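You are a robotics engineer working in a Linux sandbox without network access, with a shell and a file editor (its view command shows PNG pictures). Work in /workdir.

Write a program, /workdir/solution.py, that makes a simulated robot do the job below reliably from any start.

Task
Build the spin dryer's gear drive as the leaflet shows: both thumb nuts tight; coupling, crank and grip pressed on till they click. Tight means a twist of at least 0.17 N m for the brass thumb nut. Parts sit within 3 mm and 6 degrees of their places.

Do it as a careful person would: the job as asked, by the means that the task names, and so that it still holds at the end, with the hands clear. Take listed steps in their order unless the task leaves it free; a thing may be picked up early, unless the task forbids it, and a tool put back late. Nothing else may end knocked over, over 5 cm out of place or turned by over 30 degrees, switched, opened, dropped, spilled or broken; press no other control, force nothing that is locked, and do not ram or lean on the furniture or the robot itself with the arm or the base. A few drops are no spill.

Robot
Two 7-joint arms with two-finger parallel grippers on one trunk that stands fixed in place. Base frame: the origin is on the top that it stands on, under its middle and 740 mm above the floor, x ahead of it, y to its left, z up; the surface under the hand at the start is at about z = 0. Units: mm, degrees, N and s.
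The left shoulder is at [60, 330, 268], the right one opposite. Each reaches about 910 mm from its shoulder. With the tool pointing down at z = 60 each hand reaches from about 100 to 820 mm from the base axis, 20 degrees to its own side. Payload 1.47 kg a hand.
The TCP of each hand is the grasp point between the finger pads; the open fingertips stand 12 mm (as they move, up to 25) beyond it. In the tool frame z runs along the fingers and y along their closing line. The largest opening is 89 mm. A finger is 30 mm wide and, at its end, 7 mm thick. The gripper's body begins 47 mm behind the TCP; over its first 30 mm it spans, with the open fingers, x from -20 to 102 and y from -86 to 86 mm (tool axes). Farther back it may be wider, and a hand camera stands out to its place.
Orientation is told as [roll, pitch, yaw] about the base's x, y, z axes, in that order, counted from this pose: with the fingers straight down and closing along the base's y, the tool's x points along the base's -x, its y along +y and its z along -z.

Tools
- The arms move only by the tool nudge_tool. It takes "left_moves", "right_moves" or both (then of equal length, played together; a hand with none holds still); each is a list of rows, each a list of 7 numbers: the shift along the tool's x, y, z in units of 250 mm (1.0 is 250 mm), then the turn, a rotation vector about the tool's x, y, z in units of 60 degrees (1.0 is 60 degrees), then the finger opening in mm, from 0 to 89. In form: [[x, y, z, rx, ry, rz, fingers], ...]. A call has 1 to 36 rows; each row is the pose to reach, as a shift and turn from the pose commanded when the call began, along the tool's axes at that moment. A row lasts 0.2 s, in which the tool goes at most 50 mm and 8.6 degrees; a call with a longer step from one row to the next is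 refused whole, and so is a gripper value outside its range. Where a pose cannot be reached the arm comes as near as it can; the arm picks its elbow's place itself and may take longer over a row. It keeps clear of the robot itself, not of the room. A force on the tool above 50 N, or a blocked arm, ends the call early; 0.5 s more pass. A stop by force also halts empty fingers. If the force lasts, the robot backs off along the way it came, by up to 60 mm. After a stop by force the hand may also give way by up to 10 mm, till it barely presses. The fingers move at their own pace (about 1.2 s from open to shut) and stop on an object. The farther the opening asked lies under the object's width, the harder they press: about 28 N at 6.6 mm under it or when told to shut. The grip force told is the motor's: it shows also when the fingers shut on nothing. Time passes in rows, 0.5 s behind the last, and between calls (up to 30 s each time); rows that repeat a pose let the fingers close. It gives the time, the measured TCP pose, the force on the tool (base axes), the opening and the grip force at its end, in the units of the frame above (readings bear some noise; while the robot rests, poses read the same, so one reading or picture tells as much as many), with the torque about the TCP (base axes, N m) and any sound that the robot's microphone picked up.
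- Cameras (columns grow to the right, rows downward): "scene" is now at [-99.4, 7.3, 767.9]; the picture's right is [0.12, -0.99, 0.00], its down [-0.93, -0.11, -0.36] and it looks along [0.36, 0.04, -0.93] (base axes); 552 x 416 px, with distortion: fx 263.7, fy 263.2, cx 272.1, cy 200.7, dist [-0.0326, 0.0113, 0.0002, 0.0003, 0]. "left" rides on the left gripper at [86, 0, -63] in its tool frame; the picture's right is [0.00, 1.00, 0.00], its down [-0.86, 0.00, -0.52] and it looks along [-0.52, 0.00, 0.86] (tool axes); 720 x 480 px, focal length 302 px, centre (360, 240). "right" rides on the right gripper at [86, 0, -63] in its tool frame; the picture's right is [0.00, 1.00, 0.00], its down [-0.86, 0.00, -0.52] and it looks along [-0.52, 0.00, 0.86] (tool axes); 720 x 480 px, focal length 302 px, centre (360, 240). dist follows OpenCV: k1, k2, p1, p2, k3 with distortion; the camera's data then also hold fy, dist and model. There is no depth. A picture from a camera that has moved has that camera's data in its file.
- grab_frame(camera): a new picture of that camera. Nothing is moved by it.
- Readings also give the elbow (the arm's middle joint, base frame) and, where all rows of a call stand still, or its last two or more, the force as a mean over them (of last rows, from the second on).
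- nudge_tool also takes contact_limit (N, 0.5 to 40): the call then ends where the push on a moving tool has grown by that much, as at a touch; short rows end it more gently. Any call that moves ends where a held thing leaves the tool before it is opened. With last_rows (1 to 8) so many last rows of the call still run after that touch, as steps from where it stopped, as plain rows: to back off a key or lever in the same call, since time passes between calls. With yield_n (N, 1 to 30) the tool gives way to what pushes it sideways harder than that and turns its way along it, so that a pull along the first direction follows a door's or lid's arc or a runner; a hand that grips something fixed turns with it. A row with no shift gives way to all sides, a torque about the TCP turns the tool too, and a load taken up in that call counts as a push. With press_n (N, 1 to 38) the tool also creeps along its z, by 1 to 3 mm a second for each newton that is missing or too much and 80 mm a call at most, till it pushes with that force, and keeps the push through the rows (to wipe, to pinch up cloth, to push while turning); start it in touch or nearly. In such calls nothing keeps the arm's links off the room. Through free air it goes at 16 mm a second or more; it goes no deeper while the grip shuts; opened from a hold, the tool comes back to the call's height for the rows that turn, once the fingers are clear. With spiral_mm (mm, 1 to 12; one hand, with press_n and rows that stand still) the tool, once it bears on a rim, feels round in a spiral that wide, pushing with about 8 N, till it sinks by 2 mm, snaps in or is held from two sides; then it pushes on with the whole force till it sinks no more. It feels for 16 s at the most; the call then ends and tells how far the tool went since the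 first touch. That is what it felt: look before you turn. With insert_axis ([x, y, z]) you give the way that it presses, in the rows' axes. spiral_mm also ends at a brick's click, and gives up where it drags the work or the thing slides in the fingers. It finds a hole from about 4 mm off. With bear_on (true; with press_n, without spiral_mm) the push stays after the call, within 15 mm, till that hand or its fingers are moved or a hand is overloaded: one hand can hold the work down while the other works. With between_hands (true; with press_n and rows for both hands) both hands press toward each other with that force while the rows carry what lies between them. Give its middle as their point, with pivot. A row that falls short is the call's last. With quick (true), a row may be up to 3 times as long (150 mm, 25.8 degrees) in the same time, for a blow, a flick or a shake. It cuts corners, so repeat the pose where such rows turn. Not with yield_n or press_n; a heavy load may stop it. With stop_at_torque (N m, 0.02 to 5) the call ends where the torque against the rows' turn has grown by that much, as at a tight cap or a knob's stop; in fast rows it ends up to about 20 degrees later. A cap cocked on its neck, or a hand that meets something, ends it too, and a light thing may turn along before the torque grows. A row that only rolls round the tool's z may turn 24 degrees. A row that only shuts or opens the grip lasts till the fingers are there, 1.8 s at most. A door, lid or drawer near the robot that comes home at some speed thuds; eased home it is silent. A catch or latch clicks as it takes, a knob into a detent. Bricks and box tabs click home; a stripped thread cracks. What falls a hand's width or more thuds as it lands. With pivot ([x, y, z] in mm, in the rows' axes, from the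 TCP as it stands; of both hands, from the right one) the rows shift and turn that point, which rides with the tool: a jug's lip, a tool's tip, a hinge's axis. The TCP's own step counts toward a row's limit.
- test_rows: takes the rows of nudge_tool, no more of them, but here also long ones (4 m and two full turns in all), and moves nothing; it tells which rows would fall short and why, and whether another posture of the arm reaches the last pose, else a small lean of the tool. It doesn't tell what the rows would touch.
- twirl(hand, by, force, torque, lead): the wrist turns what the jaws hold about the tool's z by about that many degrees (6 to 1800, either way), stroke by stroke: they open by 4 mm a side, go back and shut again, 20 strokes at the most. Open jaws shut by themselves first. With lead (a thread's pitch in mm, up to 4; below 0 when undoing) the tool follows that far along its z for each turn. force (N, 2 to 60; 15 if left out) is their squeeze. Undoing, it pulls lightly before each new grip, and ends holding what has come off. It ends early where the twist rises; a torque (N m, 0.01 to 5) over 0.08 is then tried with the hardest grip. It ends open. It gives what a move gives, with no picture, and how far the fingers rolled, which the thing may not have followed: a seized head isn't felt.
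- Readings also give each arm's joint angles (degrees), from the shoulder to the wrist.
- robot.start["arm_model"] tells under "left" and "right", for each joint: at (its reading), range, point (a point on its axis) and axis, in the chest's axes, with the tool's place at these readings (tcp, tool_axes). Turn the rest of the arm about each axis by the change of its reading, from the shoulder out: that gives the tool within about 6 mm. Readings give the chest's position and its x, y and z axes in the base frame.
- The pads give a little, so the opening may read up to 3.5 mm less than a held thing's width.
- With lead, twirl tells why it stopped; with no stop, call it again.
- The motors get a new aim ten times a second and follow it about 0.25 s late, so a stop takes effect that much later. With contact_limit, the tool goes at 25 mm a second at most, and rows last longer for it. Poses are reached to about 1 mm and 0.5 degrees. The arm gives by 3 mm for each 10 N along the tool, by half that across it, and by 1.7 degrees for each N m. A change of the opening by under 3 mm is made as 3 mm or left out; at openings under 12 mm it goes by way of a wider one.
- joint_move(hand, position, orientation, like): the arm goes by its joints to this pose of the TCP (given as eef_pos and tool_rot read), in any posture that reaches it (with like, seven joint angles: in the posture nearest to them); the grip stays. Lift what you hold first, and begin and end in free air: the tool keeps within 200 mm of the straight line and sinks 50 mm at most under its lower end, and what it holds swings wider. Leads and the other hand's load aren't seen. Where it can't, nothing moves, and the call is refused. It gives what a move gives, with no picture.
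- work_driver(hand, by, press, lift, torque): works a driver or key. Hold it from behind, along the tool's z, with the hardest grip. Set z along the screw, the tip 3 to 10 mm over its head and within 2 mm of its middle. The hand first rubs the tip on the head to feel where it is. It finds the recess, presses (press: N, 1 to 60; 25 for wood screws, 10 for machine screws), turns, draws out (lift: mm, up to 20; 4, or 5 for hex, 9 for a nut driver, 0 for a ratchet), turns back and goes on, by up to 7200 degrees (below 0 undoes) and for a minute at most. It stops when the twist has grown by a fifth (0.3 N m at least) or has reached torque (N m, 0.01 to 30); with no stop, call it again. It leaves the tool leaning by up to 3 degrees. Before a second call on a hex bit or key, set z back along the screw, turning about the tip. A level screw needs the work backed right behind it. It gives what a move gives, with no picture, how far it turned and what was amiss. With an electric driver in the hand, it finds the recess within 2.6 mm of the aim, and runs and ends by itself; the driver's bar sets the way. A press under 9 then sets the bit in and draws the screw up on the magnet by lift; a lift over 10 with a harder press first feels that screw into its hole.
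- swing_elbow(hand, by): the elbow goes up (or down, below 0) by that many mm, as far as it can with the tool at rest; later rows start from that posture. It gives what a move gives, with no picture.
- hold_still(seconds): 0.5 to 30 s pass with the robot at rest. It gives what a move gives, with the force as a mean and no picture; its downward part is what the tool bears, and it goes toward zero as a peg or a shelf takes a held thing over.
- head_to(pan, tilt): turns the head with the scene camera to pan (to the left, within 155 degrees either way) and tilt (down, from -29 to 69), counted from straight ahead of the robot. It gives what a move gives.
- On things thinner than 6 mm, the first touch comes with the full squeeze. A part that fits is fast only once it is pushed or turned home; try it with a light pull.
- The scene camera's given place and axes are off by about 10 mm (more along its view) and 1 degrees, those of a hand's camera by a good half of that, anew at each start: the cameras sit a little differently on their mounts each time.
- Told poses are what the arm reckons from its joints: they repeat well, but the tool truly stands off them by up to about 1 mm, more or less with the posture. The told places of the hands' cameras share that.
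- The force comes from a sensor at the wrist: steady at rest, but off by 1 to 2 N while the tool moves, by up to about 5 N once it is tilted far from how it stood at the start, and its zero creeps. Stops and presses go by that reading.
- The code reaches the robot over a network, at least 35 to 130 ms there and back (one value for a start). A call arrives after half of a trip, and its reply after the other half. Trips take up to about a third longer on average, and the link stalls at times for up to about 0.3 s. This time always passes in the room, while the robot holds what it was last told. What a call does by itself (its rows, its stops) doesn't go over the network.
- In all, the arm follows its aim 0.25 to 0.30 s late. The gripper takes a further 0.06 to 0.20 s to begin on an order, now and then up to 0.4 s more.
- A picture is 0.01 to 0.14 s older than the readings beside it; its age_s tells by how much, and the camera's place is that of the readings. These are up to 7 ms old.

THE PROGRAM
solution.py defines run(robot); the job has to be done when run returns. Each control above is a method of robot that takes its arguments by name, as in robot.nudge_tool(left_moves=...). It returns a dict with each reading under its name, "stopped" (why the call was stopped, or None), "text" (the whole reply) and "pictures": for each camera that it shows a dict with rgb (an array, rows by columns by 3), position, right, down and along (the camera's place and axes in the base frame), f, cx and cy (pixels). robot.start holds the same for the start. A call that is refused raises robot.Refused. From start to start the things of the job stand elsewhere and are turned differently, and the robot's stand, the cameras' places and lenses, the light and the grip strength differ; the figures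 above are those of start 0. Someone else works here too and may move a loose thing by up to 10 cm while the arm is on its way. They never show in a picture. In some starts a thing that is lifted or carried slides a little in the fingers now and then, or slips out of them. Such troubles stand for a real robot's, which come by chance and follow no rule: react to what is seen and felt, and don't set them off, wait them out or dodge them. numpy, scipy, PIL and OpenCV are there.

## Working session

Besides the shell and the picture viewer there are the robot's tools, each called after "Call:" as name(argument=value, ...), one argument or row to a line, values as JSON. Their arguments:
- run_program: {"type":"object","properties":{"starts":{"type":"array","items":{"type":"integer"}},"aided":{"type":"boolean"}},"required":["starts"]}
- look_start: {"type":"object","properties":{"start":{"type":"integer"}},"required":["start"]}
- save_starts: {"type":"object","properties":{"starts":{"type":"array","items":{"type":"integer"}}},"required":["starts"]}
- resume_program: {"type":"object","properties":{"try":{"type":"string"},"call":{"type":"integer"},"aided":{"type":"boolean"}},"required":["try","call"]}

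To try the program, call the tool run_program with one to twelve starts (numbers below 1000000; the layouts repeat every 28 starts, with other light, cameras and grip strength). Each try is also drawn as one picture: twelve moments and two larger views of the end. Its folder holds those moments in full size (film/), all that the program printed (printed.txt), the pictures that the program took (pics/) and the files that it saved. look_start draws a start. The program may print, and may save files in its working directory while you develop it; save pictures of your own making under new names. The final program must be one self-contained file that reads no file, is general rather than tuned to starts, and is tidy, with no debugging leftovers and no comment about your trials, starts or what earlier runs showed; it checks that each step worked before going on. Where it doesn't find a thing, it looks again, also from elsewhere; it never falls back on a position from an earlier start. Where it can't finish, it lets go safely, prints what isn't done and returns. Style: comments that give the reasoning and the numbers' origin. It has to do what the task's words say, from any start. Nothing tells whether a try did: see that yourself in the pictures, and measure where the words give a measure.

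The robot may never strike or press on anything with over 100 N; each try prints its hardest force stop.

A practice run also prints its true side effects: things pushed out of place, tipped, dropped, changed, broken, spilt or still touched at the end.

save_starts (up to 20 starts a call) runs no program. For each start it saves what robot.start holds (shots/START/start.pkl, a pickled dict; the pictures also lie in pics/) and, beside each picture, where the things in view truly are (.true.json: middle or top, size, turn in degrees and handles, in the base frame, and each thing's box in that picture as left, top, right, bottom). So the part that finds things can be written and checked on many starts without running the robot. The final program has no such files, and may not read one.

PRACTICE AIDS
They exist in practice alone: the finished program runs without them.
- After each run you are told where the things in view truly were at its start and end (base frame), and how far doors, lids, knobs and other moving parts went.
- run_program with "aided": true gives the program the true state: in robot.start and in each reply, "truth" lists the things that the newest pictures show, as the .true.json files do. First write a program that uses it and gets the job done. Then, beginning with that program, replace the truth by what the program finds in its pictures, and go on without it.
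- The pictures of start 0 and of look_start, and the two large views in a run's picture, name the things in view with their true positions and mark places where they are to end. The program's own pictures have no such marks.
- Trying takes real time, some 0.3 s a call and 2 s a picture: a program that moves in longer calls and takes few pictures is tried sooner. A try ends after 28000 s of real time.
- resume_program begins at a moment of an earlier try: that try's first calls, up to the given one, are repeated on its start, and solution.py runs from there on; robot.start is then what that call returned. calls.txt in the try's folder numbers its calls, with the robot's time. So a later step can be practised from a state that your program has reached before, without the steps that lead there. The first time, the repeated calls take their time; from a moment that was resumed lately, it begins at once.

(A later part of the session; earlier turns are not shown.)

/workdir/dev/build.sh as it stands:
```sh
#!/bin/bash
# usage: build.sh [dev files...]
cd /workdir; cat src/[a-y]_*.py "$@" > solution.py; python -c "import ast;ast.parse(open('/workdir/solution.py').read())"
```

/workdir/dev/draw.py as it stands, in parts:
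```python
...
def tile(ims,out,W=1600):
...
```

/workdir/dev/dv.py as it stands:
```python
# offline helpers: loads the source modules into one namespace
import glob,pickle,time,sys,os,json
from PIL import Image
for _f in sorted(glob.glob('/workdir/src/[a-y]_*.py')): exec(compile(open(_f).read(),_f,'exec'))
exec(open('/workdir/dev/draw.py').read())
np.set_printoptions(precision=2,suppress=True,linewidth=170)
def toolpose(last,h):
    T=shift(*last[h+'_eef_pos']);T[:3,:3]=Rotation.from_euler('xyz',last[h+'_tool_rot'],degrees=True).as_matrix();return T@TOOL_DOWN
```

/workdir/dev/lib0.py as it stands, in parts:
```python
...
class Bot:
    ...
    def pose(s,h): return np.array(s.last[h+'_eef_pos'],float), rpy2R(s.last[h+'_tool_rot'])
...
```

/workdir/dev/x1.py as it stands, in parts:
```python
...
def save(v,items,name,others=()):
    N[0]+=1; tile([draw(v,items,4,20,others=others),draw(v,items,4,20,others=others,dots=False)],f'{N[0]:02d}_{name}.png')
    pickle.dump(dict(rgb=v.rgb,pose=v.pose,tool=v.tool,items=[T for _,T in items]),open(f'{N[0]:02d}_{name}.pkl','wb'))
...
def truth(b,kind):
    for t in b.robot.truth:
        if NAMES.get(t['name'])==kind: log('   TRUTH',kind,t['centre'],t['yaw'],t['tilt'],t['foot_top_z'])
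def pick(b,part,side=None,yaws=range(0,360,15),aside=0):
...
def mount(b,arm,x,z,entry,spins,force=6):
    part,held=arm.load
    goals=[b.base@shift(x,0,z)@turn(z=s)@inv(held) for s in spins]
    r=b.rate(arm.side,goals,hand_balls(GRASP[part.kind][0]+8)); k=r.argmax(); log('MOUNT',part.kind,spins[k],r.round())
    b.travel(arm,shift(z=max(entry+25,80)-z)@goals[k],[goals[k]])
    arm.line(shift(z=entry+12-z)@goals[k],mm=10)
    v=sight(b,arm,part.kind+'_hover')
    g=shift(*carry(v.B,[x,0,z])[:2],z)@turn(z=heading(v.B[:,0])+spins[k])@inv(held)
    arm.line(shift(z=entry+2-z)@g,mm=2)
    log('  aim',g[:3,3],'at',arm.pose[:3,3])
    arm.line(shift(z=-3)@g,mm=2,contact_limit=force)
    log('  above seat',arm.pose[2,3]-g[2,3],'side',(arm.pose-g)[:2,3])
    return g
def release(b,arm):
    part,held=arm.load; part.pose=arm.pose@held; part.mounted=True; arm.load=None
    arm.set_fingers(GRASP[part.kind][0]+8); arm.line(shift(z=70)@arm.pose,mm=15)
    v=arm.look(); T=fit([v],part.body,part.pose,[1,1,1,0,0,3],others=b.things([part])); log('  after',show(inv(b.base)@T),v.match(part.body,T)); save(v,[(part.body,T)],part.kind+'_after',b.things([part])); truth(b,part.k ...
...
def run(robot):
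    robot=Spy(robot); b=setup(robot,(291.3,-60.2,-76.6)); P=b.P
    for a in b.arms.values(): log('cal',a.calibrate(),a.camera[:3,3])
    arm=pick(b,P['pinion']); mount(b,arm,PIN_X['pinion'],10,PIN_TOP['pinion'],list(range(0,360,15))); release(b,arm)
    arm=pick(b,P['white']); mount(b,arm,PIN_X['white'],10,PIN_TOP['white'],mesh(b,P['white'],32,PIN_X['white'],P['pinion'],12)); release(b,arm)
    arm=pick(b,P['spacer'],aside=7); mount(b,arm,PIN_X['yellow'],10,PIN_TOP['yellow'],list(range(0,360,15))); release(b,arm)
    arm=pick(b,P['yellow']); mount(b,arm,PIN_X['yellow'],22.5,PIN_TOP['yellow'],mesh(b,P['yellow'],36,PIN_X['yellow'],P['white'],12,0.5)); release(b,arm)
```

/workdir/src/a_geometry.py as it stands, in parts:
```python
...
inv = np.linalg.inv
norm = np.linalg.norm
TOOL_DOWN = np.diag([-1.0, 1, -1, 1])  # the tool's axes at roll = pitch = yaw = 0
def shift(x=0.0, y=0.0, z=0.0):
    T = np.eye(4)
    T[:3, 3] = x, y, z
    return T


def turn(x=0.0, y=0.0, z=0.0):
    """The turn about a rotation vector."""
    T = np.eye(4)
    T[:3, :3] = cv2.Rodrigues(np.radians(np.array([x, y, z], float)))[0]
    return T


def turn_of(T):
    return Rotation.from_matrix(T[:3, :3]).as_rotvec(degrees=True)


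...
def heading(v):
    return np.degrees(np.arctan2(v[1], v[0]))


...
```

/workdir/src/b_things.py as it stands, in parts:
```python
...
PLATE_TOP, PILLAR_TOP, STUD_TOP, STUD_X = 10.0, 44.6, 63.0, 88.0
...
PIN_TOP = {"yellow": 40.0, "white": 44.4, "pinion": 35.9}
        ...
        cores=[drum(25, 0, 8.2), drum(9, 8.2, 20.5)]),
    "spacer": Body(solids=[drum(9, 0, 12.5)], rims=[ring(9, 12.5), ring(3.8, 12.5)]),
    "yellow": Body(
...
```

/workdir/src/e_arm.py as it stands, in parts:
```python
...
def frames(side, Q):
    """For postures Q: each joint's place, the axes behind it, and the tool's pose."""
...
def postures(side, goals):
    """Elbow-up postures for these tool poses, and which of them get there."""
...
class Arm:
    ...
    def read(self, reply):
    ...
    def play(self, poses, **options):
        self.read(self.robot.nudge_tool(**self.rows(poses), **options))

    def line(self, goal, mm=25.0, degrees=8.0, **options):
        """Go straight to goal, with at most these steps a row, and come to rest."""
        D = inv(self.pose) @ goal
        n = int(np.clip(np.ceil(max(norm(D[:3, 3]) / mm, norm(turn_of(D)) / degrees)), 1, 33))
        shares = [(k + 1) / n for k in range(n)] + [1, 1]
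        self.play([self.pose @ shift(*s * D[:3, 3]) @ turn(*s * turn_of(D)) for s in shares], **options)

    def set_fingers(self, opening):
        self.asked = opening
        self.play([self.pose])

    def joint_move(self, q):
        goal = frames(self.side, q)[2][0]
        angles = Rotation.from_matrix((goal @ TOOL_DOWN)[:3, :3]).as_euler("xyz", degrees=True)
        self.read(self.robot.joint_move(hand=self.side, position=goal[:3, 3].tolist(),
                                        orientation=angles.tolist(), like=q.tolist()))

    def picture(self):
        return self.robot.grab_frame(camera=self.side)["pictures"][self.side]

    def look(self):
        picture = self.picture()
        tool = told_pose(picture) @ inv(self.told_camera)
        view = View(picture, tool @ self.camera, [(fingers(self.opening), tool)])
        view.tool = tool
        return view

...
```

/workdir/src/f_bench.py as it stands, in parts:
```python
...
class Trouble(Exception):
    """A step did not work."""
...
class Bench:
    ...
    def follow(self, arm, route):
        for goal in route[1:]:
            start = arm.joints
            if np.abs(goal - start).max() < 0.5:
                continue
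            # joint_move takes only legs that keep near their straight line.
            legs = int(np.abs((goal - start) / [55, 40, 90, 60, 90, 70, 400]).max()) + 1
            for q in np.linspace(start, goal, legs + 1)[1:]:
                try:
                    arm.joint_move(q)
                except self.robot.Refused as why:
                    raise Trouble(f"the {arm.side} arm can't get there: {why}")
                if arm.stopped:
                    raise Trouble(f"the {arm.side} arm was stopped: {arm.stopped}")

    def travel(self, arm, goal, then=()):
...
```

```bash
cd /workdir; df -h . | tail -1; du -sh runs/009_start6; head -5 runs/009_start6/calls.txt | cut -c1-200; grep -m1 STOP runs/009_start6/log.txt | cut -c200-
cat > dev/x_common.py <<'E'

# ---- development only
import pickle,time,os
np.set_printoptions(precision=2,suppress=True,linewidth=170)
NAMES={'red pinion':'pinion','white double gear':'white','black spacer':'spacer','yellow crank gear':'yellow','silver bridge plate':'bridge','brass thumb nut':'nut','green coupling':'coupling','grey crank':'crank','black crank grip':'grip'}
LOG=open('log.txt','w')
def log(*a): print(*a,file=LOG,flush=True)
def _pack(r):
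    r=dict(r); r['pictures']={k:{**p,'rgb':cv2.imencode('.png',p['rgb'],[cv2.IMWRITE_PNG_COMPRESSION,1])[1]} for k,p in (r.get('pictures') or {}).items()}; return r
def _unpack(r):
    if isinstance(r,str): return r
    r=dict(r); r['pictures']={k:{**p,'rgb':cv2.imdecode(p['rgb'],1)} for k,p in r['pictures'].items()}; return r
def tape(folder):
    out=[]
    with open(folder+'/tape.pkl','rb') as f:
        while True:
            try: out.append(pickle.load(f))
            except EOFError: return out
class Spy:
    """Logs and records calls; with /workdir/dev/resume.txt ('folder call') the first calls come from that try's tape."""
    def __init__(s,r,old=None):
        s.r=r; s.Refused=r.Refused; s.n=0; s.old=old or []; s.out=open('tape.pkl','wb')
        if old is None and 'arm_model' not in r.start or old is None and r.start['time_s']>0:
            folder,n=open('/workdir/dev/resume.txt').read().split(); s.old=tape('/workdir/runs/'+folder)[:int(n)+1]
        s.start=_unpack(s.old[0][1]) if s.old else r.start
        s.truth=s.start.get('truth'); pickle.dump(('start',_pack(s.start)),s.out)
    def __getattr__(s,name):
        def call(**kw):
            s.n+=1; f1=lambda v:' '.join('%g'%x for x in np.round(np.ravel(v),1)+0.)
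            short=' '.join(f'{k[0]}{len(v)}[{f1(np.array(v[-1])*[250,250,250,60,60,60,1])}]' if k.endswith('_moves') else f'{k}={f1(v) if isinstance(v,list) else v}' for k,v in kw.items() if k not in('like','position','orientation'))
            if s.n<len(s.old):
                if s.old[s.n][0]!=name: log('TAPE MISMATCH',s.n,name,s.old[s.n][0]); raise SystemExit('tape mismatch')
                r=_unpack(s.old[s.n][1])
            else:
                try: r=getattr(s.r,name)(**kw)
                except s.Refused as x: r=str(x)
            pickle.dump((name,r if isinstance(r,str) else _pack(r)),s.out); s.out.flush()
            if isinstance(r,str): log('#%d'%s.n,name,short,kw.get('position'),kw.get('orientation'),'REFUSED',r); raise s.Refused(r)
            if r.get('truth'): s.truth=r['truth']
            h=kw.get('hand') or ('left' if 'left_moves' in kw else 'right')
            if 'time_s' in r:
                extra=[l for l in r['text'].split('\n') if not l.startswith(('time_s','left_','right_','chest','head pan','left joints allow','right joints allow')) and l!=r['stopped']]
                st=(r['stopped'] or '').replace('the force on the tool changed by as much as was asked; the commanded pose now lies on the measured one','touch')
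                log('#%d'%s.n,name[:5],short,'| t%.0f'%r['time_s'],f1(r[h+'_eef_pos']),'/',f1(r[h+'_tool_rot']),'F',f1(r[h+'_force']),'Tz',r[h+'_wrist_torque'][2],'w',r[h+'_grip_width'],r[h+'_grip_force'],('q '+f1(np.round(r[h+'_joint angles']))) if name=='joint_move' else '','STOP '+st if st else '',' | '.join(extra)[:500])
            else: log('#%d'%s.n,name[:5],short,r['text'][:300] if name!='grab_frame' else '')
            return r
        return call
E
python - <<'E'
s=open('/workdir/dev/x1.py').read()
s=s.replace("""    log('  above seat',arm.pose[2,3]-g[2,3],'side',(arm.pose-g)[:2,3])
""","""    log('  above seat',arm.pose[2,3]-g[2,3],'side',(arm.pose-g)[:2,3])
    if arm.pose[2,3]-g[2,3]>1.5:
        arm.play([arm.pose]*3,press_n=8,spiral_mm=2)
        log('  above seat',arm.pose[2,3]-g[2,3],'side',(arm.pose-g)[:2,3])
""")
s=s.replace("force=6","force=4")
s=s.replace("PIN_X['pinion'],10,","PIN_X['pinion'],12,").replace("PIN_X['white'],10,","PIN_X['white'],12,").replace("22.5,PIN_TOP","23,PIN_TOP")
s+="""    p=P['bridge']; y=heading(p.pose[:,0]); arm=pick(b,p,yaws=[y,y+180]); mount(b,arm,0,PILLAR_TOP,85,[0]); release(b,arm)
    for p,x in((P['nut'],-88),(P['nut2'],88)):
        arm=pick(b,p); g=mount(b,arm,x,STUD_TOP-2,STUD_TOP,list(range(0,360,15)))
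        v=arm.look(); truth(b,'nut')
        arm.read(robot.twirl(hand=arm.side,by=360,lead=1.0,torque=0.05)); v=arm.look(); truth(b,'nut'); save(v,[(p.body,arm.pose@arm.load[1])],'nut')
        break
"""
open('/workdir/dev/x1.py','w').write(s)
E
dev/build.sh dev/x_common.py dev/x_room0.py dev/x1.py
```

```text
/dev/vda        252G  1.9G   80G   3% /
45M	runs/009_start6
1 0.1 s grab_frame
2 0.3 s grab_frame
3 2.2 s nudge_tool
4 6.8 s joint_move
5 6.9 s grab_frame
ged by as much as was asked; the commanded pose now lies on the row's line, as far along as the tool got left joints allow a turn about the tool's z of: [180.0, -240.0] | stopped in row 5 (left hand): the force on the tool changed by as much as was asked; the commanded pose now lies on the row's line, as far along as the tool got
```

Call:
run_program(
  starts=[6],
  aided=true,
)

```text
start 6: the program crashed; ended at 98 s after 55 calls; force stops 0; side effects: wg spacer is still touched; picture: runs/010_start6/film.png
truly, at the start (base frame, mm): red pinion middle [395.0, -112.0, 28.0], turned 104.0 degrees; white double gear middle [28.0, -88.0, 16.0], turned 80.0 degrees; black spacer middle [77.0, 112.0, 7.0], turned 45.0 degrees; yellow crank gear middle [274.0, 232.0, 31.0], turned 157.0 degrees; silver bridge plate middle [352.0, -272.0, 18.0], turned -98.0 degrees; brass thumb nut middle [236.0, -315.0, 7.0], turned 0.0 degrees; brass thumb nut middle [489.0, -273.0, 7.0], turned 137.0 degrees; green coupling middle [206.0, -76.0, 8.0], turned -167.0 degrees; grey crank middle [386.0, -3.0, 11.0], turned -166.0 degrees; black crank grip middle [142.0, -230.0, 11.0], turned -10.0 degrees; gear drive leaflet middle [561.0, 28.0, 133.0], turned -71.0 degrees; bridge rest middle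 [352.0, -274.0, 7.0], turned -98.0 degrees; yellow spares bin middle [483.0, -601.0, 35.0], turned -82.0 degrees; yellow spares bin middle [692.0, -530.0, 35.0], turned -76.0 degrees
truly, at the end (base frame, mm): red pinion middle [301.0, -99.0, 40.0], turned 23.0 degrees; white double gear middle [293.0, -67.0, 28.0], turned 132.0 degrees; black spacer middle [77.0, 111.0, 106.0], turned 45.0 degrees; yellow crank gear middle [274.0, 232.0, 31.0], turned 157.0 degrees; silver bridge plate middle [352.0, -272.0, 18.0], turned -98.0 degrees; brass thumb nut middle [236.0, -315.0, 7.0], turned 0.0 degrees; brass thumb nut middle [489.0, -273.0, 7.0], turned 137.0 degrees; green coupling middle [206.0, -76.0, 8.0], turned -167.0 degrees; grey crank middle [386.0, -3.0, 11.0], turned -166.0 degrees; black crank grip middle [142.0, -230.0, 11.0], turned -10.0 degrees; yellow spares bin middle [426.0, 537.0, 35.0], turned -79.0 degrees; yellow spares bin middle [210.0, 496.0, 35.0], turned -74.0 degrees; gear drive leaflet middle [561.0, 28.0, 133.0], turned -71.0 degrees
Traceback (most recent call last):
  File "solution.py", line 610, in follow
    arm.joint_move(q)
    ~~~~~~~~~~~~~~^^^
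  File "solution.py", line 439, in joint_move
    self.read(self.robot.joint_move(hand=self.side, position=goal[:3, 3].tolist(),
              ~~~~~~~~~~~~~~~~~~~~~^^^^^^^^^^^^^^^^^^^^^^^^^^^^^^^^^^^^^^^^^^^^^^^
  File "solution.py", line 659, in call
    if isinstance(r,str): log('#%d'%s.n,name,short,kw.get('position'),kw.get('orientation'),'REFUSED',r); raise s.Refused(r)
                                                                                                          ^^^^^^^^^^^^^^^^^^
Refused: it found no way there; nothing moved

During handling of the above exception, another exception occurred:

Traceback (most recent call last):
  File "solution.py", line 762, in run
    arm=pick(b,P['spacer'],aside=7); mount(b,arm,PIN_X['yellow'],10,PIN_TOP['yellow'],list(range(0,360,15))); release(b,arm)
                                     ~~~~~^^^^^^^^^^^^^^^^^^^^^^^^^^^^^^^^^^^^^^^^^^^^^^^^^^^^^^^^^^^^^^^^^^
  File "solution.py", line 736, in mount
    b.travel(arm,shift(z=max(entry+25,80)-z)@goals[k],[goals[k]])
    ~~~~~~~~^^^^^^^^^^^^^^^^^^^^^^^^^^^^^^^^^^^^^^^^^^^^^^^^^^^^^
  File "solution.py", line 620, in travel
    self.follow(arm, route)
    ~~~~~~~~~~~^^^^^^^^^^^^
  File "solution.py", line 612, in follow
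    raise Trouble(f"the {arm.side} arm can't get there: {why}")
<run_path>.Trouble: the right arm can't get there: it found no way there; nothing moved
```

```bash
cd /workdir/runs/010_start6; grep -n -A3 -E "contact_limit=4|spiral" log.txt | cut -c1-420; tail -6 log.txt | cut -c1-300
```

```text
29:#16 nudge l17[-0.5 -0.4 28.9 0.4 -0.2 0.1 0] contact_limit=4 | t26 300.9 -99.7 74.5 / 0.5 0.5 90.4 F -0.1 0.3 0.2 Tz 0.0 w 12.4 27.9  STOP stopped in row 4 (left hand): the force on the tool changed by as much as was asked; the commanded pose now lies on the row's line, as far along as the tool got 
30-  above seat 22.580054767280096 side [ 0.35 -0.07]
31:#17 nudge l3[0 0 0 0 0 0 0] press_n=8 spiral_mm=2 | t30 300.8 -98.7 51.7 / -0.2 0.9 90.3 F -0.3 -0.1 0.5 Tz 0.0 w 12.4 27.5  STOP stopped in row 3 (left hand): it sank and bears again, or is held from two sides; the commanded pose is now the measured one the left tool went since the first touch: [-0.4, 1.3, -22.8]
32-  above seat -0.21994523271990118 side [0.25 0.93]
33-#18 nudge l1[0 0 0 0 0 0 20.6] | t31 300.9 -98.7 51.6 / -0.1 0.9 90.3 F -0.2 -0.2 0.2 Tz 0.0 w 20.4 0.0   
34-#19 nudge l7[1.1 -0.1 -70 0 0 0 20.6] | t33 301.1 -98.6 121.9 / -0.1 0.9 90.3 F -0.3 -0.3 0.1 Tz 0.0 w 20.4 0.0   
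--
70:#41 nudge r21[0.6 0.5 36.9 0 0 -0.1 0] contact_limit=4 | t76 292.6 -66 68.4 / 0 0 111.2 F 0.4 1.3 0.6 Tz 0.01 w 12.0 27.9  STOP stopped in row 15 (right hand): the force on the tool changed by as much as was asked; the commanded pose now lies on the row's line, as far along as the tool got 
71-  above seat 8.989020708832491 side [0.13 0.68]
72:#42 nudge r3[0 0 0 0 0 0 0] press_n=8 spiral_mm=2 | t80 292.7 -66.3 59.2 / 0 -0.2 111.2 F -0.4 0.7 0.7 Tz 0.01 w 12.0 27.9  STOP stopped in row 3 (right hand): it sank and bears again, or is held from two sides; the commanded pose is now the measured one the right tool went since the first touch: [0.1, -0.6, -8.6]
73-  above seat -0.21097929116751146 side [0.23 0.38]
74-#43 nudge r1[0 0 0 0 0 0 20.4] | t81 292.9 -66.3 59.1 / 0 -0.2 111.2 F 0.2 0.2 0.2 Tz 0.01 w 20.0 0.1   
75-#44 nudge r7[-0.2 0 -70 0 0 0 20.4] | t83 293.1 -65.7 129.7 / 0 -0.1 111.2 F 0.1 0.1 -0.1 Tz 0.01 w 20.0 0.1   
#52 nudge r1[0 0 0 0 0 0 0] | t96 76 118.2 27.9 / 0.3 0 -90.1 F 0.1 0.2 0.2 Tz 0.0 w 17.2 27.5   
#53 grab_ camera=right 
  shut [ 76.11 111.32   0.  ] yaw 44.7 tilt 0.0 (0.5421193807332798, 246) held [-7.07 -0.24 27.91]
#54 nudge r6[0 0.5 -100 0 0 0 0] | t98 76.1 117.9 127.4 / 0.3 0 -90.1 F 0.2 0.2 -0.1 Tz 0.0 w 17.2 27.6   
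MOUNT spacer 120 [  -8.   -8.   -8.   -8.   -8.   -8.   -6.   -2.    3.    3.    3.   -2.   -6.   -8.   -8.   -8.   -8.   -8. -999.   -8.   -8.   -5.   -8.   -8.]
#55 joint_move hand=right [326.2481910520383, 32.783353458742404, 369.9999132422965] [8.449362791469792e-06, 1.2116639346115011e-05, -91.3856656040716] REFUSED it found no way there; nothing moved
```

```bash
cd /workdir; cat > dev/x2.py <<'E'

def run(robot):
    r=robot; s=r.start
    def toolT(s,h):
        T=shift(*s[h+'_eef_pos']);T[:3,:3]=Rotation.from_euler('xyz',s[h+'_tool_rot'],degrees=True).as_matrix();return T@TOOL_DOWN
    print(s['right_joint angles'],s['left_joint angles'],s['left_eef_pos'])
    for p,yaw,like in(([326.2,32.8,370],-91.4,1),([326.2,32.8,370],-91.4,0),([326,33,300],-91.4,1),([326,33,200],-91.4,1),([76,118,170],-90,1),([150,110,130],-90,1)):
        q=postures('right',shift(*p)@turn(z=yaw)@TOOL_DOWN)[0][0]
        try:
            o=r.joint_move(hand='right',position=p,orientation=[0,0,yaw],**({'like':q.tolist()} if like else {})); print(p,like,q.round(),'OK',o['right_joint angles']); break
        except r.Refused as x: print(p,like,q.round(),x)
E
dev/build.sh dev/x_common.py dev/x_room0.py dev/x2.py
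```

```text
(no output)
```

Call:
resume_program(
  try="010_start6",
  call=54,
  aided=true,
)

```text
start 6: the program ran to its end; ended at 102 s after 2 calls; force stops 0; side effects: wg spacer is still touched; picture: runs/011_start6/film.png
truly, at the start (base frame, mm): red pinion middle [395.0, -112.0, 28.0], turned 104.0 degrees; white double gear middle [28.0, -88.0, 16.0], turned 80.0 degrees; black spacer middle [77.0, 112.0, 7.0], turned 45.0 degrees; yellow crank gear middle [274.0, 232.0, 31.0], turned 157.0 degrees; silver bridge plate middle [352.0, -272.0, 18.0], turned -98.0 degrees; brass thumb nut middle [236.0, -315.0, 7.0], turned 0.0 degrees; brass thumb nut middle [489.0, -273.0, 7.0], turned 137.0 degrees; green coupling middle [206.0, -76.0, 8.0], turned -167.0 degrees; grey crank middle [386.0, -3.0, 11.0], turned -166.0 degrees; black crank grip middle [142.0, -230.0, 11.0], turned -10.0 degrees; gear drive leaflet middle [561.0, 28.0, 133.0], turned -71.0 degrees; bridge rest middle [352.0, -274.0, 7.0], turned -98.0 degrees; yellow spares bin middle [483.0, -601.0, 35.0], turned -82.0 degrees; yellow spares bin middle [692.0, -530.0, 35.0], turned -76.0 degrees
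truly, at the end (base frame, mm): red pinion middle [301.0, -99.0, 40.0], turned 23.0 degrees; white double gear middle [293.0, -67.0, 28.0], turned 132.0 degrees; black spacer middle [327.0, 25.0, 349.0], turned 44.0 degrees; yellow crank gear middle [274.0, 232.0, 31.0], turned 157.0 degrees; silver bridge plate middle [352.0, -272.0, 18.0], turned -98.0 degrees; brass thumb nut middle [236.0, -315.0, 7.0], turned 0.0 degrees; brass thumb nut middle [489.0, -273.0, 7.0], turned 137.0 degrees; green coupling middle [206.0, -76.0, 8.0], turned -167.0 degrees; grey crank middle [386.0, -3.0, 11.0], turned -166.0 degrees; black crank grip middle [142.0, -230.0, 11.0], turned -10.0 degrees; gear drive leaflet middle [561.0, 28.0, 133.0], turned -71.0 degrees; yellow spares bin middle [426.0, 537.0, 35.0], turned -79.0 degrees; yellow spares bin middle [210.0, 496.0, 35.0], turned -74.0 degrees
[83.5, 3.9, 4.6, 130.2, -0.9, 46.0, -1.2] [0.2, -30.3, 0.0, 123.4, -0.1, 86.7, 0.1] [380.7, 329.1, 359.9]
[326.2, 32.8, 370] 1 [ 54.  -5.   0.  99.  -0.  86. -35.] it found no way there; nothing moved
[326.2, 32.8, 370] 0 [ 54.  -5.   0.  99.  -0.  86. -35.] OK [-28.5, 38.4, 111.6, 97.0, -35.8, 97.4, -5.8]
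```

```bash
cd /workdir; python - <<'E'
s=open('src/f_bench.py').read()
s=s.replace('''                except self.robot.Refused as why:
                    raise Trouble(f"the {arm.side} arm can't get there: {why}")
                if arm.stopped:
                    raise Trouble(f"the {arm.side} arm was stopped: {arm.stopped}")
''','''                except self.robot.Refused:
                    arm.trace(q)
                miss = inv(arm.pose) @ frames(arm.side, q)[2][0]
                if arm.stopped or norm(miss[:3, 3]) > 10 or norm(turn_of(miss)) > 4:
                    raise Trouble(f"the {arm.side} arm did not get there: {arm.stopped}")
''')
open('src/f_bench.py','w').write(s)
s=open('src/e_arm.py').read()
s=s.replace('''    def picture(self):
''','''    def trace(self, q):
        """Lead the tool along the way that the joints would take to q."""
        n = int(np.abs(q - self.joints).sum() / 3) + 2
        poses = list(frames(self.side, np.linspace(self.joints, q, n))[2][1:])
        for k in range(0, len(poses), 18):
            self.play(poses[k:k + 18])
            if self.stopped:
                return

    def picture(self):
''')
open('src/e_arm.py','w').write(s)
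s=open('dev/x_common.py').read()
s=s.replace("""st=(r['stopped'] or '').replace('the force on the tool changed by as much as was asked; the commanded pose now lies on the measured one','touch')""","""st=(r['stopped'] or '').replace('the force on the tool changed by as much as was asked','touch').split('; the commanded pose')[0].replace('stopped in ','')""")
open('dev/x_common.py','w').write(s)
E
sed -i 's/drum(9, 0, 12.5)\], rims=\[ring(9, 12.5), ring(3.8, 12.5)/drum(9, 0, 12.8)], rims=[ring(9, 12.8), ring(3.8, 12.8)/' src/b_things.py
dev/build.sh dev/x_common.py dev/x_room0.py dev/x1.py
```

```text
(no output)
```

Call:
run_program(
  starts=[6],
  aided=true,
)

```text
start 6: the program ran to its end; ended at 276 s after 131 calls; force stops 0; side effects: none; picture: runs/012_start6/film.png
truly, at the start (base frame, mm): red pinion middle [395.0, -112.0, 28.0], turned 104.0 degrees; white double gear middle [28.0, -88.0, 16.0], turned 80.0 degrees; black spacer middle [77.0, 112.0, 7.0], turned 45.0 degrees; yellow crank gear middle [274.0, 232.0, 31.0], turned 157.0 degrees; silver bridge plate middle [352.0, -272.0, 18.0], turned -98.0 degrees; brass thumb nut middle [236.0, -315.0, 7.0], turned 0.0 degrees; brass thumb nut middle [489.0, -273.0, 7.0], turned 137.0 degrees; green coupling middle [206.0, -76.0, 8.0], turned -167.0 degrees; grey crank middle [386.0, -3.0, 11.0], turned -166.0 degrees; black crank grip middle [142.0, -230.0, 11.0], turned -10.0 degrees; gear drive leaflet middle [561.0, 28.0, 133.0], turned -71.0 degrees; bridge rest middle [352.0, -274.0, 7.0], turned -98.0 degrees; yellow spares bin middle [483.0, -601.0, 35.0], turned -82.0 degrees; yellow spares bin middle [692.0, -530.0, 35.0], turned -76.0 degrees
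truly, at the end (base frame, mm): red pinion middle [301.0, -99.0, 40.0], turned 117.0 degrees; white double gear middle [293.0, -67.0, 28.0], turned 155.0 degrees; black spacer middle [163.0, 87.0, 7.0], turned 45.0 degrees; yellow crank gear middle [285.0, -32.0, 52.0], turned 25.0 degrees; silver bridge plate middle [292.0, -61.0, 49.0], turned -77.0 degrees; brass thumb nut middle [271.0, 25.0, 64.0], turned 76.0 degrees; brass thumb nut middle [489.0, -273.0, 7.0], turned 137.0 degrees; green coupling middle [206.0, -76.0, 8.0], turned -167.0 degrees; grey crank middle [386.0, -3.0, 11.0], turned -166.0 degrees; black crank grip middle [142.0, -230.0, 11.0], turned -10.0 degrees; gear drive leaflet middle [561.0, 28.0, 133.0], turned -71.0 degrees; bridge rest middle [353.0, -274.0, 7.0], turned -98.0 degrees
```

```bash
cd /workdir/runs/012_start6; sed -n '/PICK spacer/,/MOUNT spacer/p' log.txt | grep -v grab_ | cut -c1-200; echo ...;  sed -n '/PICK bridge/,$p' log.txt | grep -v -E "grab_|joint" | cut -c1-330; ls *.png | tr '\n' ' '
```

```text
PICK spacer (np.float64(25.738014061029123), 'right', 270)
#46 nudge r1[0 0 0 0 0 0 34] | t96 291.5 -67 124.9 / 0.1 0 133.5 F 0.3 0.2 -0.2 Tz 0.0 w 34.0 0.1   
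#47 joint hand=right | t99 77 119.4 108.8 / -0.1 0 -90 F 0.2 0.3 -0.3 Tz 0.01 w 34.0 0.1 q 82 6 5 131 -1 43 -2  
  seen [ 76.63 111.71   0.  ] yaw 45.1 tilt 0.0 (0.833098555563496, 228)
   TRUTH spacer [77.0, 112.0, 7.0] 45.0 0 [0.0, 13.0]
#49 nudge r8[-0.7 -0.2 80.3 -0.1 0 0 34] contact_limit=10 | t104 76.5 117.9 28.6 / 0 0 -90 F 0 0.2 0.2 Tz 0.01 w 34.0 0.1   
  seen [ 76.1  112.73   0.  ] yaw 45.1 tilt 0.0 (0.09843732375591702, 356)
   TRUTH spacer [163.0, 87.0, 7.0] 45.0 0 [0.0, 13.0]
#51 nudge r4[1.8 -0.4 0.1 0 0 0 34] | t105 76.6 120.3 27.7 / 0 0 -90 F 0.2 0.2 0 Tz 0.01 w 34.0 0.1   
#52 nudge r1[0 0 0 0 0 0 0] | t107 76.6 120.3 27.7 / 0 0 -90 F 0.2 0.3 0.1 Tz 0.01 w 0.0 22.0   
  shut [ 76.1  112.73   0.  ] yaw 45.1 tilt 0.0 (0.0, 0) held [-7.76 -0.93 27.91]
#54 nudge r6[0 0 -100 0 0 0 0] | t111 76 119.7 125.9 / 0.1 0 -90 F 0.1 0.3 -0.1 Tz 0.0 w 0.0 22.0   
MOUNT spacer 120 [  -8.   -8.   -8.   -8.   -8.   -8.   -6.   -1.    3.    3.    3.   -1.   -5.   -8.   -8.   -8.   -8.   -8. -999.   -8.   -8.   -6.   -8.   -8.]
...
PICK bridge (np.float64(-1.3522367477416992), 'left', np.float64(-98.0))
#87 nudge l1[0 0 0 0 0 0 48] | t183 337 490.2 359.5 / -0.1 0.2 -150 F -0.1 -0.1 0.1 Tz 0.0 w 47.6 0.1   
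  seen [ 352.78 -271.68   14.  ] yaw -97.6 tilt 0.0 (0.889591405129358, 1720)
   TRUTH bridge [352.0, -272.0, 18.0] -98.0 0 [14.0, 21.0]
#96 nudge l8[1.1 0.8 80.4 -0.1 0.1 -0.2 48] contact_limit=10 | t203 352.8 -271.2 36.3 / -0.1 0 -97.7 F 0.2 -0.3 -0.3 Tz -0.01 w 47.6 0.0   
  seen [ 352.68 -271.2    14.  ] yaw -97.6 tilt 0.0 (0.8466175413829137, 2286)
   TRUTH bridge [352.0, -272.0, 18.0] -98.0 0 [14.0, 21.0]
#98 nudge l3[0 -0.1 0.2 -0.1 0 0.3 48] | t205 352.7 -271.2 36.4 / 0.4 0 -98.2 F -0.2 -0.2 -0.3 Tz 0.0 w 47.6 0.1   
#99 nudge l1[0 0 0 0 0 0 0] | t206 352.7 -271.3 36.5 / 0.4 0 -98.2 F -0.8 0.4 1.2 Tz 0.01 w 32.0 28.0   
  shut [ 352.74 -271.18   14.  ] yaw -98.1 tilt 0.0 (0.8298694842217956, 1962) held [ 0.31 -0.01 22.61]
#101 nudge l7[0 0.7 -100 0 0 0 0] | t209 353.4 -271.2 136.4 / 0.4 0 -98.2 F 0.3 0 -1.3 Tz -0.01 w 32.0 27.8   
MOUNT bridge 0 [2.]
#104 nudge l4[-0.8 0.4 13.1 -0.2 -0.2 0.1 0] | t213 291.5 -61.4 120 / 0.7 0 -76.7 F -0.1 -0.1 -1.3 Tz 0.0 w 32.0 28.1   
  held [ 0.15 -0.01 22.73] [0.   0.18 0.  ] (0.8255992329543179, 1958)
   TRUTH bridge [292.0, -62.0, 101.0] -77.0 0 [98.0, 105.0]
  base [291.78 -60.    -0.02] yaw -76.4 tilt 0.0 (0.8772117665792131, 270)
#106 nudge l8[1 0.3 10.4 0.3 -0.1 -0.2 0] | t217 291.9 -60.2 109.5 / 0.1 -0.4 -76.7 F 0 -0.1 -1.3 Tz 0.0 w 32.0 27.8   
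  aim [291.7  -60.32  67.21] at [291.9 -60.2 109.5]
#107 nudge l25[0.2 -0.3 45.3 -0.3 0.3 -0.2 0] contact_limit=4 | t222 292 -60.9 67.3 / 0.4 -0.1 -76.6 F -0.7 0.2 1.9 Tz 0.03 w 32.0 28.0  STOP row 24 (left hand): touch 
  above seat 0.09375356042514227 side [ 0.3  -0.58]
#108 nudge l1[0 0 0 0 0 0 40] | t224 292 -60.9 67.3 / 0.4 -0.1 -76.7 F -0.1 -0.6 0 Tz 0.0 w 40.4 0.0   
#109 nudge l7[-0.1 0.5 -70 0 0 0 40] | t226 292.2 -60.6 137.6 / 0.4 -0.1 -76.6 F 0.1 -0.6 -0.2 Tz 0.0 w 40.4 0.1   
  after [ 1.43  0.71 46.06] yaw -0.0 tilt 0.0 (0.8158404320376443, 1782)
   TRUTH bridge [292.0, -61.0, 49.0] -77.0 0 [45.0, 52.0]
PICK nut (np.float64(15.35621115827599), 'left', 75)
#111 nudge l1[0 0 0 0 0 0 40.8] | t227 292.2 -60.7 137.5 / 0.4 -0.1 -76.6 F 0.2 -0.7 -0.2 Tz 0.0 w 40.4 0.0   
  seen [ 235.51 -314.79    0.  ] yaw 0.2 tilt 0.0 (0.685840174371227, 280)
   TRUTH nut [236.0, -315.0, 7.0] 0.0 0 [0.0, 13.0]
   TRUTH nut [489.0, -273.0, 7.0] 137.0 0 [0.0, 13.0]
#115 nudge l8[-0.1 0.7 80.5 -0.1 0.1 0.1 40.8] contact_limit=10 | t238 235.7 -315 28.7 / -0.1 0 75.2 F 0 -0.4 -0.1 Tz 0.0 w 40.4 0.0   
  seen [ 235.42 -314.26    0.  ] yaw 0.1 tilt 0.0 (0.5429722030945542, 420)
   TRUTH nut [236.0, -315.0, 7.0] 0.0 0 [0.0, 13.0]
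   TRUTH nut [489.0, -273.0, 7.0] 137.0 0 [0.0, 13.0]
#117 nudge l3[-0.6 0.5 0.3 -0.1 0 0.2 40.8] | t239 235.1 -314.2 28.1 / 0.4 0.1 74.7 F 0.1 -0.4 0 Tz 0.0 w 40.4 0.0   
#118 nudge l1[0 0 0 0 0 0 0] | t241 235 -314.2 28.1 / 0.4 0.1 74.7 F 0.1 -0.4 0.1 Tz 0.01 w 24.0 27.6   
  shut [ 234.87 -314.32    0.  ] yaw -0.0 tilt 0.0 (0.5315183403745352, 312) held [ 0.43  0.05 28.04]
#120 nudge l6[0.2 0.7 -100 0 0 0 0] | t243 234.3 -314.6 128.3 / 0.4 0.1 74.7 F -0.1 -0.2 -0.9 Tz 0.0 w 24.0 27.9   
MOUNT nut 150 [  11.   11.   11.   11.   11.   11.   11.   11.   11.   11.   11.   11.   11.   11.   11.   11.   11.   11.    6.    3. -999. -999.    4.    7.]
#125 nudge l4[-0.5 -0.5 13.2 0 0.1 0 0] | t250 270.8 26.4 102.8 / 0.4 0 148.1 F -0.1 -0.1 -0.6 Tz 0.0 w 24.0 28.0   
  held [-0.15  0.02 28.23] [-0.62  0.17  0.01] (0.716762953819048, 306)
   TRUTH nut [271.0, 26.0, 81.0] 74.0 0 [75.0, 88.0]
   TRUTH nut [489.0, -273.0, 7.0] 137.0 0 [0.0, 13.0]
  base [293.31 -60.91  -0.09] yaw -76.7 tilt 0.0 (0.7549287476961386, 500)
#127 nudge l8[2.3 -0.1 9.8 0 0.1 0.1 0] | t254 272.8 25.4 93.9 / 0.4 0 148.1 F 0.2 -0.3 -0.7 Tz -0.01 w 24.0 28.4   
  aim [272.76  25.21  89.04] at [272.8  25.4  93.9]
#128 nudge l6[0.1 0.1 7.9 0 0.1 0.1 0] contact_limit=4 | t255 272.5 24.9 90.4 / 0.4 0.2 148.1 F -0.5 0 0.2 Tz 0.0 w 24.0 27.6  STOP row 4 (left hand): touch 
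  above seat 1.3629066620712393 side [-0.26 -0.31]
   TRUTH nut [273.0, 25.0, 69.0] 74.0 0 [62.0, 75.0]
   TRUTH nut [489.0, -273.0, 7.0] 137.0 0 [0.0, 13.0]
#130 twirl hand=left by=360 lead=1.0 torque=0.05 | t276 270.5 26.1 90.2 / -0.5 -0.4 -32.4 F 0 -0.1 -0.1 Tz -0.01 w 36.0 0.1   fingers rolled: 360.0 | strokes: 3
   TRUTH nut [271.0, 25.0, 64.0] 76.0 0 [57.0, 70.0]
   TRUTH nut [489.0, -273.0, 7.0] 137.0 0 [0.0, 13.0]
01_pinion.png 02_pinion.png 03_pinion_shut.png 04_pinion_hover.png 05_pinion_after.png 06_white.png 07_white.png 08_white_shut.png 09_white_hover.png 10_white_after.png 11_spacer.png 12_spacer.png 13_spacer_shut.png 14_spacer_hover.png 15_spacer_after.png 16_yellow.png 17_yellow.png 18_yellow_shut.png 19_yellow_hover.png 20_yellow_after.png 21_bridge.png 22_bridge.png 23_bridge_shut.png 24_bridge_hover.png 25_bridge_after.png 26_nut.png 27_nut.png 28_nut_shut.png 29_nut_hover.png 30_nut.png film.png 
```

```bash
cd /workdir; cat > dev/t4.py <<'E'
exec(open('/workdir/dev/dv.py').read())
r='runs/012_start6/'
ims=[pickle.load(open(r+f+'.pkl','rb'))['rgb'] for f in('24_bridge_hover','25_bridge_after','29_nut_hover','30_nut')]
tile(ims,'dev/v.png',1440)
E
python dev/t4.py
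```

```text
(no output)
```

View /workdir/dev/v.png

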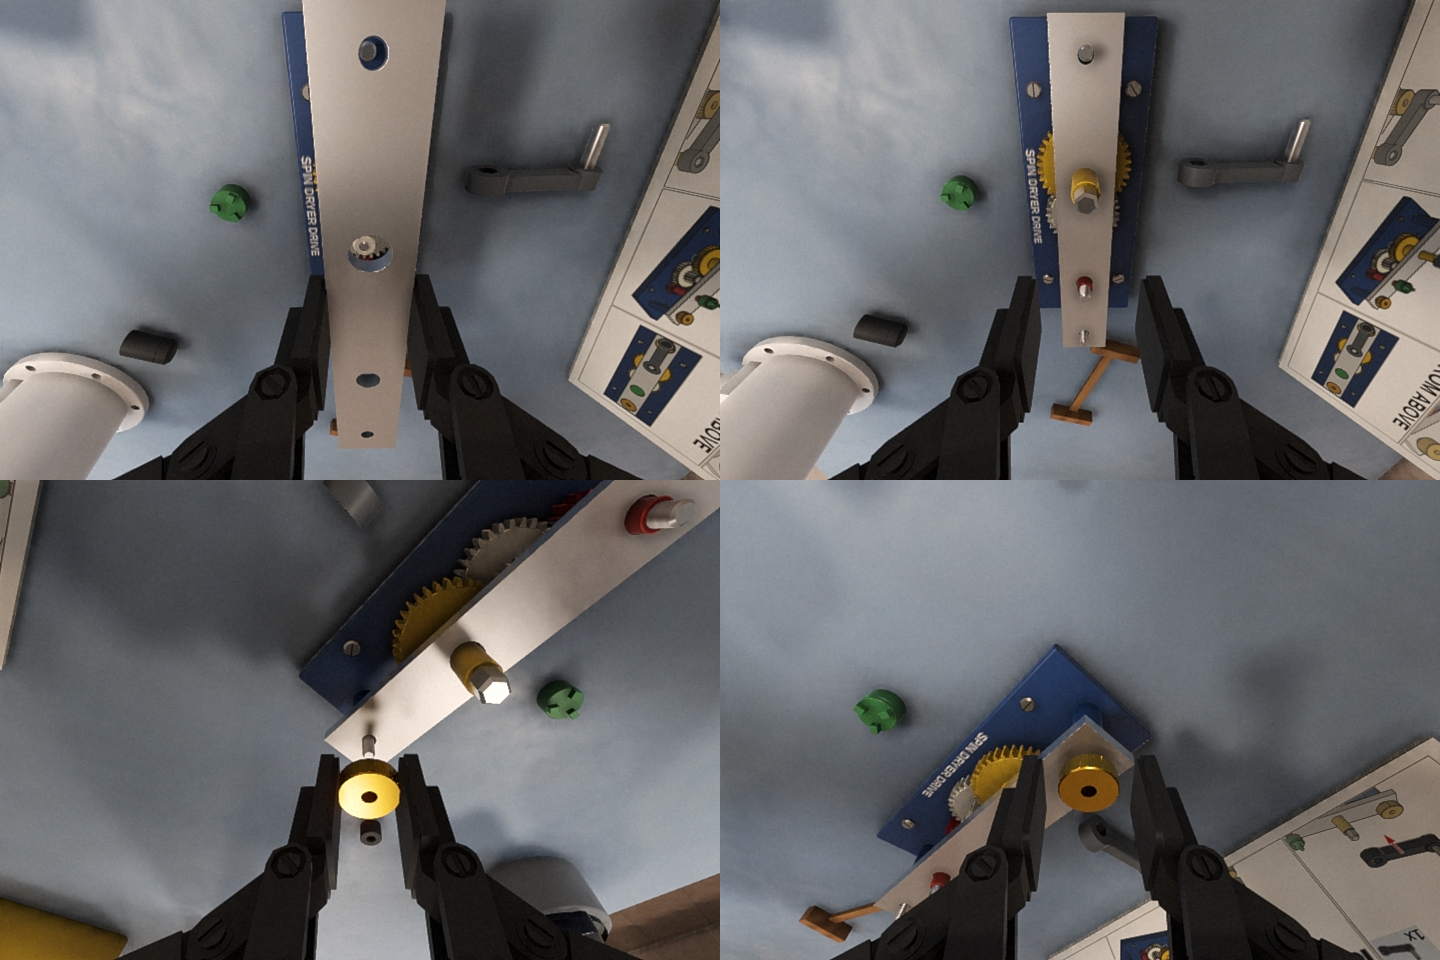

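```bash
cd /workdir; echo "012_start6 131" > dev/resume.txt; python - <<'E'
s=open('/workdir/dev/x1.py').read()
s=s.replace("""        break
""","""        arm.asked=36; arm.line(shift(z=57+2+25-arm.pose[2,3])@arm.pose,mm=3)
        for k in range(4):
            arm.read(robot.twirl(hand=arm.side,by=720,lead=1.0,torque=0.05)); v=arm.look(); truth(b,'nut')
            if 'twist' in arm.text or arm.stopped: break
        arm.read(robot.twirl(hand=arm.side,by=180,lead=1.0,torque=0.25)); v=arm.look(); truth(b,'nut')
        arm.set_fingers(0)
        arm.play([arm.pose@turn(z=k*1.) for k in range(1,16)],stop_at_torque=0.25); v=arm.look(); truth(b,'nut')
        arm.read(robot.hold_still(seconds=1))
        break
""")
open('/workdir/dev/x1.py','w').write(s)
E
dev/build.sh dev/x_common.py dev/x_room0.py dev/x1.py
```

```text
(no output)
```

Call:
resume_program(
  try="012_start6",
  call=131,
  aided=true,
)

```text
start 6: the program ran to its end; ended at 490 s after 13 calls; force stops 0; side effects: wg nut1 is still touched; picture: runs/013_start6/film.png
truly, at the start (base frame, mm): red pinion middle [395.0, -112.0, 28.0], turned 104.0 degrees; white double gear middle [28.0, -88.0, 16.0], turned 80.0 degrees; black spacer middle [77.0, 112.0, 7.0], turned 45.0 degrees; yellow crank gear middle [274.0, 232.0, 31.0], turned 157.0 degrees; silver bridge plate middle [352.0, -272.0, 18.0], turned -98.0 degrees; brass thumb nut middle [236.0, -315.0, 7.0], turned 0.0 degrees; brass thumb nut middle [489.0, -273.0, 7.0], turned 137.0 degrees; green coupling middle [206.0, -76.0, 8.0], turned -167.0 degrees; grey crank middle [386.0, -3.0, 11.0], turned -166.0 degrees; black crank grip middle [142.0, -230.0, 11.0], turned -10.0 degrees; gear drive leaflet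 middle [561.0, 28.0, 133.0], turned -71.0 degrees; bridge rest middle [352.0, -274.0, 7.0], turned -98.0 degrees; yellow spares bin middle [483.0, -601.0, 35.0], turned -82.0 degrees; yellow spares bin middle [692.0, -530.0, 35.0], turned -76.0 degrees
truly, at the end (base frame, mm): red pinion middle [301.0, -99.0, 40.0], turned 117.0 degrees; white double gear middle [293.0, -67.0, 28.0], turned 155.0 degrees; black spacer middle [163.0, 87.0, 7.0], turned 45.0 degrees; yellow crank gear middle [285.0, -32.0, 52.0], turned 25.0 degrees; silver bridge plate middle [291.0, -61.0, 49.0], turned -76.0 degrees; brass thumb nut middle [271.0, 25.0, 59.0], turned -109.0 degrees; brass thumb nut middle [489.0, -273.0, 7.0], turned 137.0 degrees; green coupling middle [206.0, -76.0, 8.0], turned -167.0 degrees; grey crank middle [386.0, -3.0, 11.0], turned -166.0 degrees; black crank grip middle [142.0, -230.0, 11.0], turned -10.0 degrees; gear drive leaflet middle [561.0, 28.0, 133.0], turned -71.0 degrees; bridge rest middle [353.0, -274.0, 7.0], turned -98.0 degrees
```

```bash
cd /workdir/runs/$(ls -t /workdir/runs | head -1); pwd; sed -n '/^#130/,$p' log.txt | grep -v -E "grab_|489.0" | cut -c1-400
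```

```text
/workdir/runs/013_start6
#130 twirl hand=left by=360 lead=1.0 torque=0.05 | t276 270.5 26.1 90.2 / -0.5 -0.4 -32.4 F 0 -0.1 -0.1 Tz -0.01 w 36.0 0.1   fingers rolled: 360.0 | strokes: 3
   TRUTH nut [271.0, 25.0, 64.0] 76.0 0 [57.0, 70.0]
#132 nudge l5[0 0.1 6.2 0 0 0 36] | t294 270.5 25.9 83.8 / -0.5 -0.4 -32.4 F -0.2 -0.3 0 Tz 0.0 w 36.0 0.1   
#133 twirl hand=left by=720 lead=1.0 torque=0.05 | t356 271.7 25.2 80.3 / -0.3 0 -31.4 F 0.1 -0.4 -0.4 Tz 0.0 w 35.6 0.0   fingers rolled: 720.0 | strokes: 6
   TRUTH nut [271.0, 25.0, 62.0] 77.0 0 [55.0, 68.0]
#135 twirl hand=left by=720 lead=1.0 torque=0.05 | t416 271.2 25.3 77.7 / 0.4 0.1 148.2 F 0.3 0.2 -0.2 Tz 0.0 w 35.6 0.0   fingers rolled: 720.0 | strokes: 6
   TRUTH nut [271.0, 25.0, 60.0] 76.0 0 [53.0, 66.0]
#137 twirl hand=left by=720 lead=1.0 torque=0.05 | t458 271.3 24.7 77.2 / 0.2 0.5 56.5 F 0.1 -0.4 -0.2 Tz 0.0 w 35.6 0.1  STOP the twist at the wrist rose to the torque asked for fingers rolled: 367.0 | strokes: 6 | stopped: the twist at the wrist rose to the torque asked for
   TRUTH nut [271.0, 25.0, 59.0] 44.0 0 [52.0, 65.0]
#139 twirl hand=left by=180 lead=1.0 torque=0.25 | t482 271.4 25 77.5 / 0.2 0.8 56 F 0.3 -0.4 -0.1 Tz 0.01 w 36.8 0.1  STOP the twist at the wrist rose to the torque asked for fingers rolled: 133.0 | strokes: 3 | stopped: the twist at the wrist rose to the torque asked for
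   TRUTH nut [271.0, 25.0, 59.0] -108.0 0 [52.0, 65.0]
#141 nudge l1[0 0 0 0 0 0 0] | t484 271.5 24.9 78.5 / 0.2 0.8 56 F 0.1 -0.3 0.3 Tz 0.01 w 24.8 28.2   
#142 nudge l15[0 0 0 0 0 15 0] stop_at_torque=0.25 | t488 271.6 25.2 77.5 / 0 0.9 41.2 F 0.3 0.6 -0.3 Tz 0.05 w 24.4 27.5   
   TRUTH nut [271.0, 25.0, 59.0] -109.0 0 [52.0, 65.0]
#144 hold_ seconds=1 | t490 175.1 -529.2 360.1 / 0 0.1 120 F -0.2 0.2 -0.1 Tz -0.01 w 21.6 0.0   
```

```bash
cd /workdir; echo "013_start6 138" > dev/resume.txt; python - <<'E'
s=open('/workdir/dev/x1.py').read()
a=s.index("        arm.read(robot.twirl(hand=arm.side,by=180"); b=s.index("        break\n",a)
s=s[:a]+"""        arm.line(arm.pose@turn(z=-60)); arm.set_fingers(0)
        for k in range(12):
            arm.play([arm.pose@turn(z=min(k,5)*3.) for k in range(1,9)]); v=arm.look(); truth(b,'nut')
        for tq in (0.2,0.3,0.45,0.7,1.0):
            arm.read(robot.twirl(hand=arm.side,by=360,lead=1.0,torque=tq)); v=arm.look(); truth(b,'nut')
"""+s[b:]
open('/workdir/dev/x1.py','w').write(s)
E
dev/build.sh dev/x_common.py dev/x_room0.py dev/x1.py; cat runs/013_start6/calls.txt | head -3
```

```text
1 0.2 s grab_frame
2 0.4 s grab_frame
3 2.2 s nudge_tool
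```

Call:
resume_program(
  try="013_start6",
  call=138,
  aided=true,
)

```text
start 6: the program ran to its end; ended at 639 s after 36 calls; force stops 0; side effects: none; picture: runs/014_start6/film.png
truly, at the start (base frame, mm): red pinion middle [395.0, -112.0, 28.0], turned 104.0 degrees; white double gear middle [28.0, -88.0, 16.0], turned 80.0 degrees; black spacer middle [77.0, 112.0, 7.0], turned 45.0 degrees; yellow crank gear middle [274.0, 232.0, 31.0], turned 157.0 degrees; silver bridge plate middle [352.0, -272.0, 18.0], turned -98.0 degrees; brass thumb nut middle [236.0, -315.0, 7.0], turned 0.0 degrees; brass thumb nut middle [489.0, -273.0, 7.0], turned 137.0 degrees; green coupling middle [206.0, -76.0, 8.0], turned -167.0 degrees; grey crank middle [386.0, -3.0, 11.0], turned -166.0 degrees; black crank grip middle [142.0, -230.0, 11.0], turned -10.0 degrees; gear drive leaflet middle [561.0, 28.0, 133.0], turned -71.0 degrees; bridge rest middle [352.0, -274.0, 7.0], turned -98.0 degrees; yellow spares bin middle [483.0, -601.0, 35.0], turned -82.0 degrees; yellow spares bin middle [692.0, -530.0, 35.0], turned -76.0 degrees
truly, at the end (base frame, mm): red pinion middle [301.0, -99.0, 40.0], turned 117.0 degrees; white double gear middle [293.0, -67.0, 28.0], turned 155.0 degrees; black spacer middle [163.0, 87.0, 7.0], turned 45.0 degrees; yellow crank gear middle [285.0, -32.0, 52.0], turned 25.0 degrees; silver bridge plate middle [291.0, -61.0, 49.0], turned -77.0 degrees; brass thumb nut middle [271.0, 25.0, 59.0], turned -143.0 degrees; brass thumb nut middle [489.0, -273.0, 7.0], turned 137.0 degrees; green coupling middle [206.0, -76.0, 8.0], turned -167.0 degrees; grey crank middle [386.0, -3.0, 11.0], turned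 -166.0 degrees; black crank grip middle [142.0, -230.0, 11.0], turned -10.0 degrees; gear drive leaflet middle [561.0, 28.0, 133.0], turned -71.0 degrees; bridge rest middle [353.0, -274.0, 7.0], turned -98.0 degrees
```

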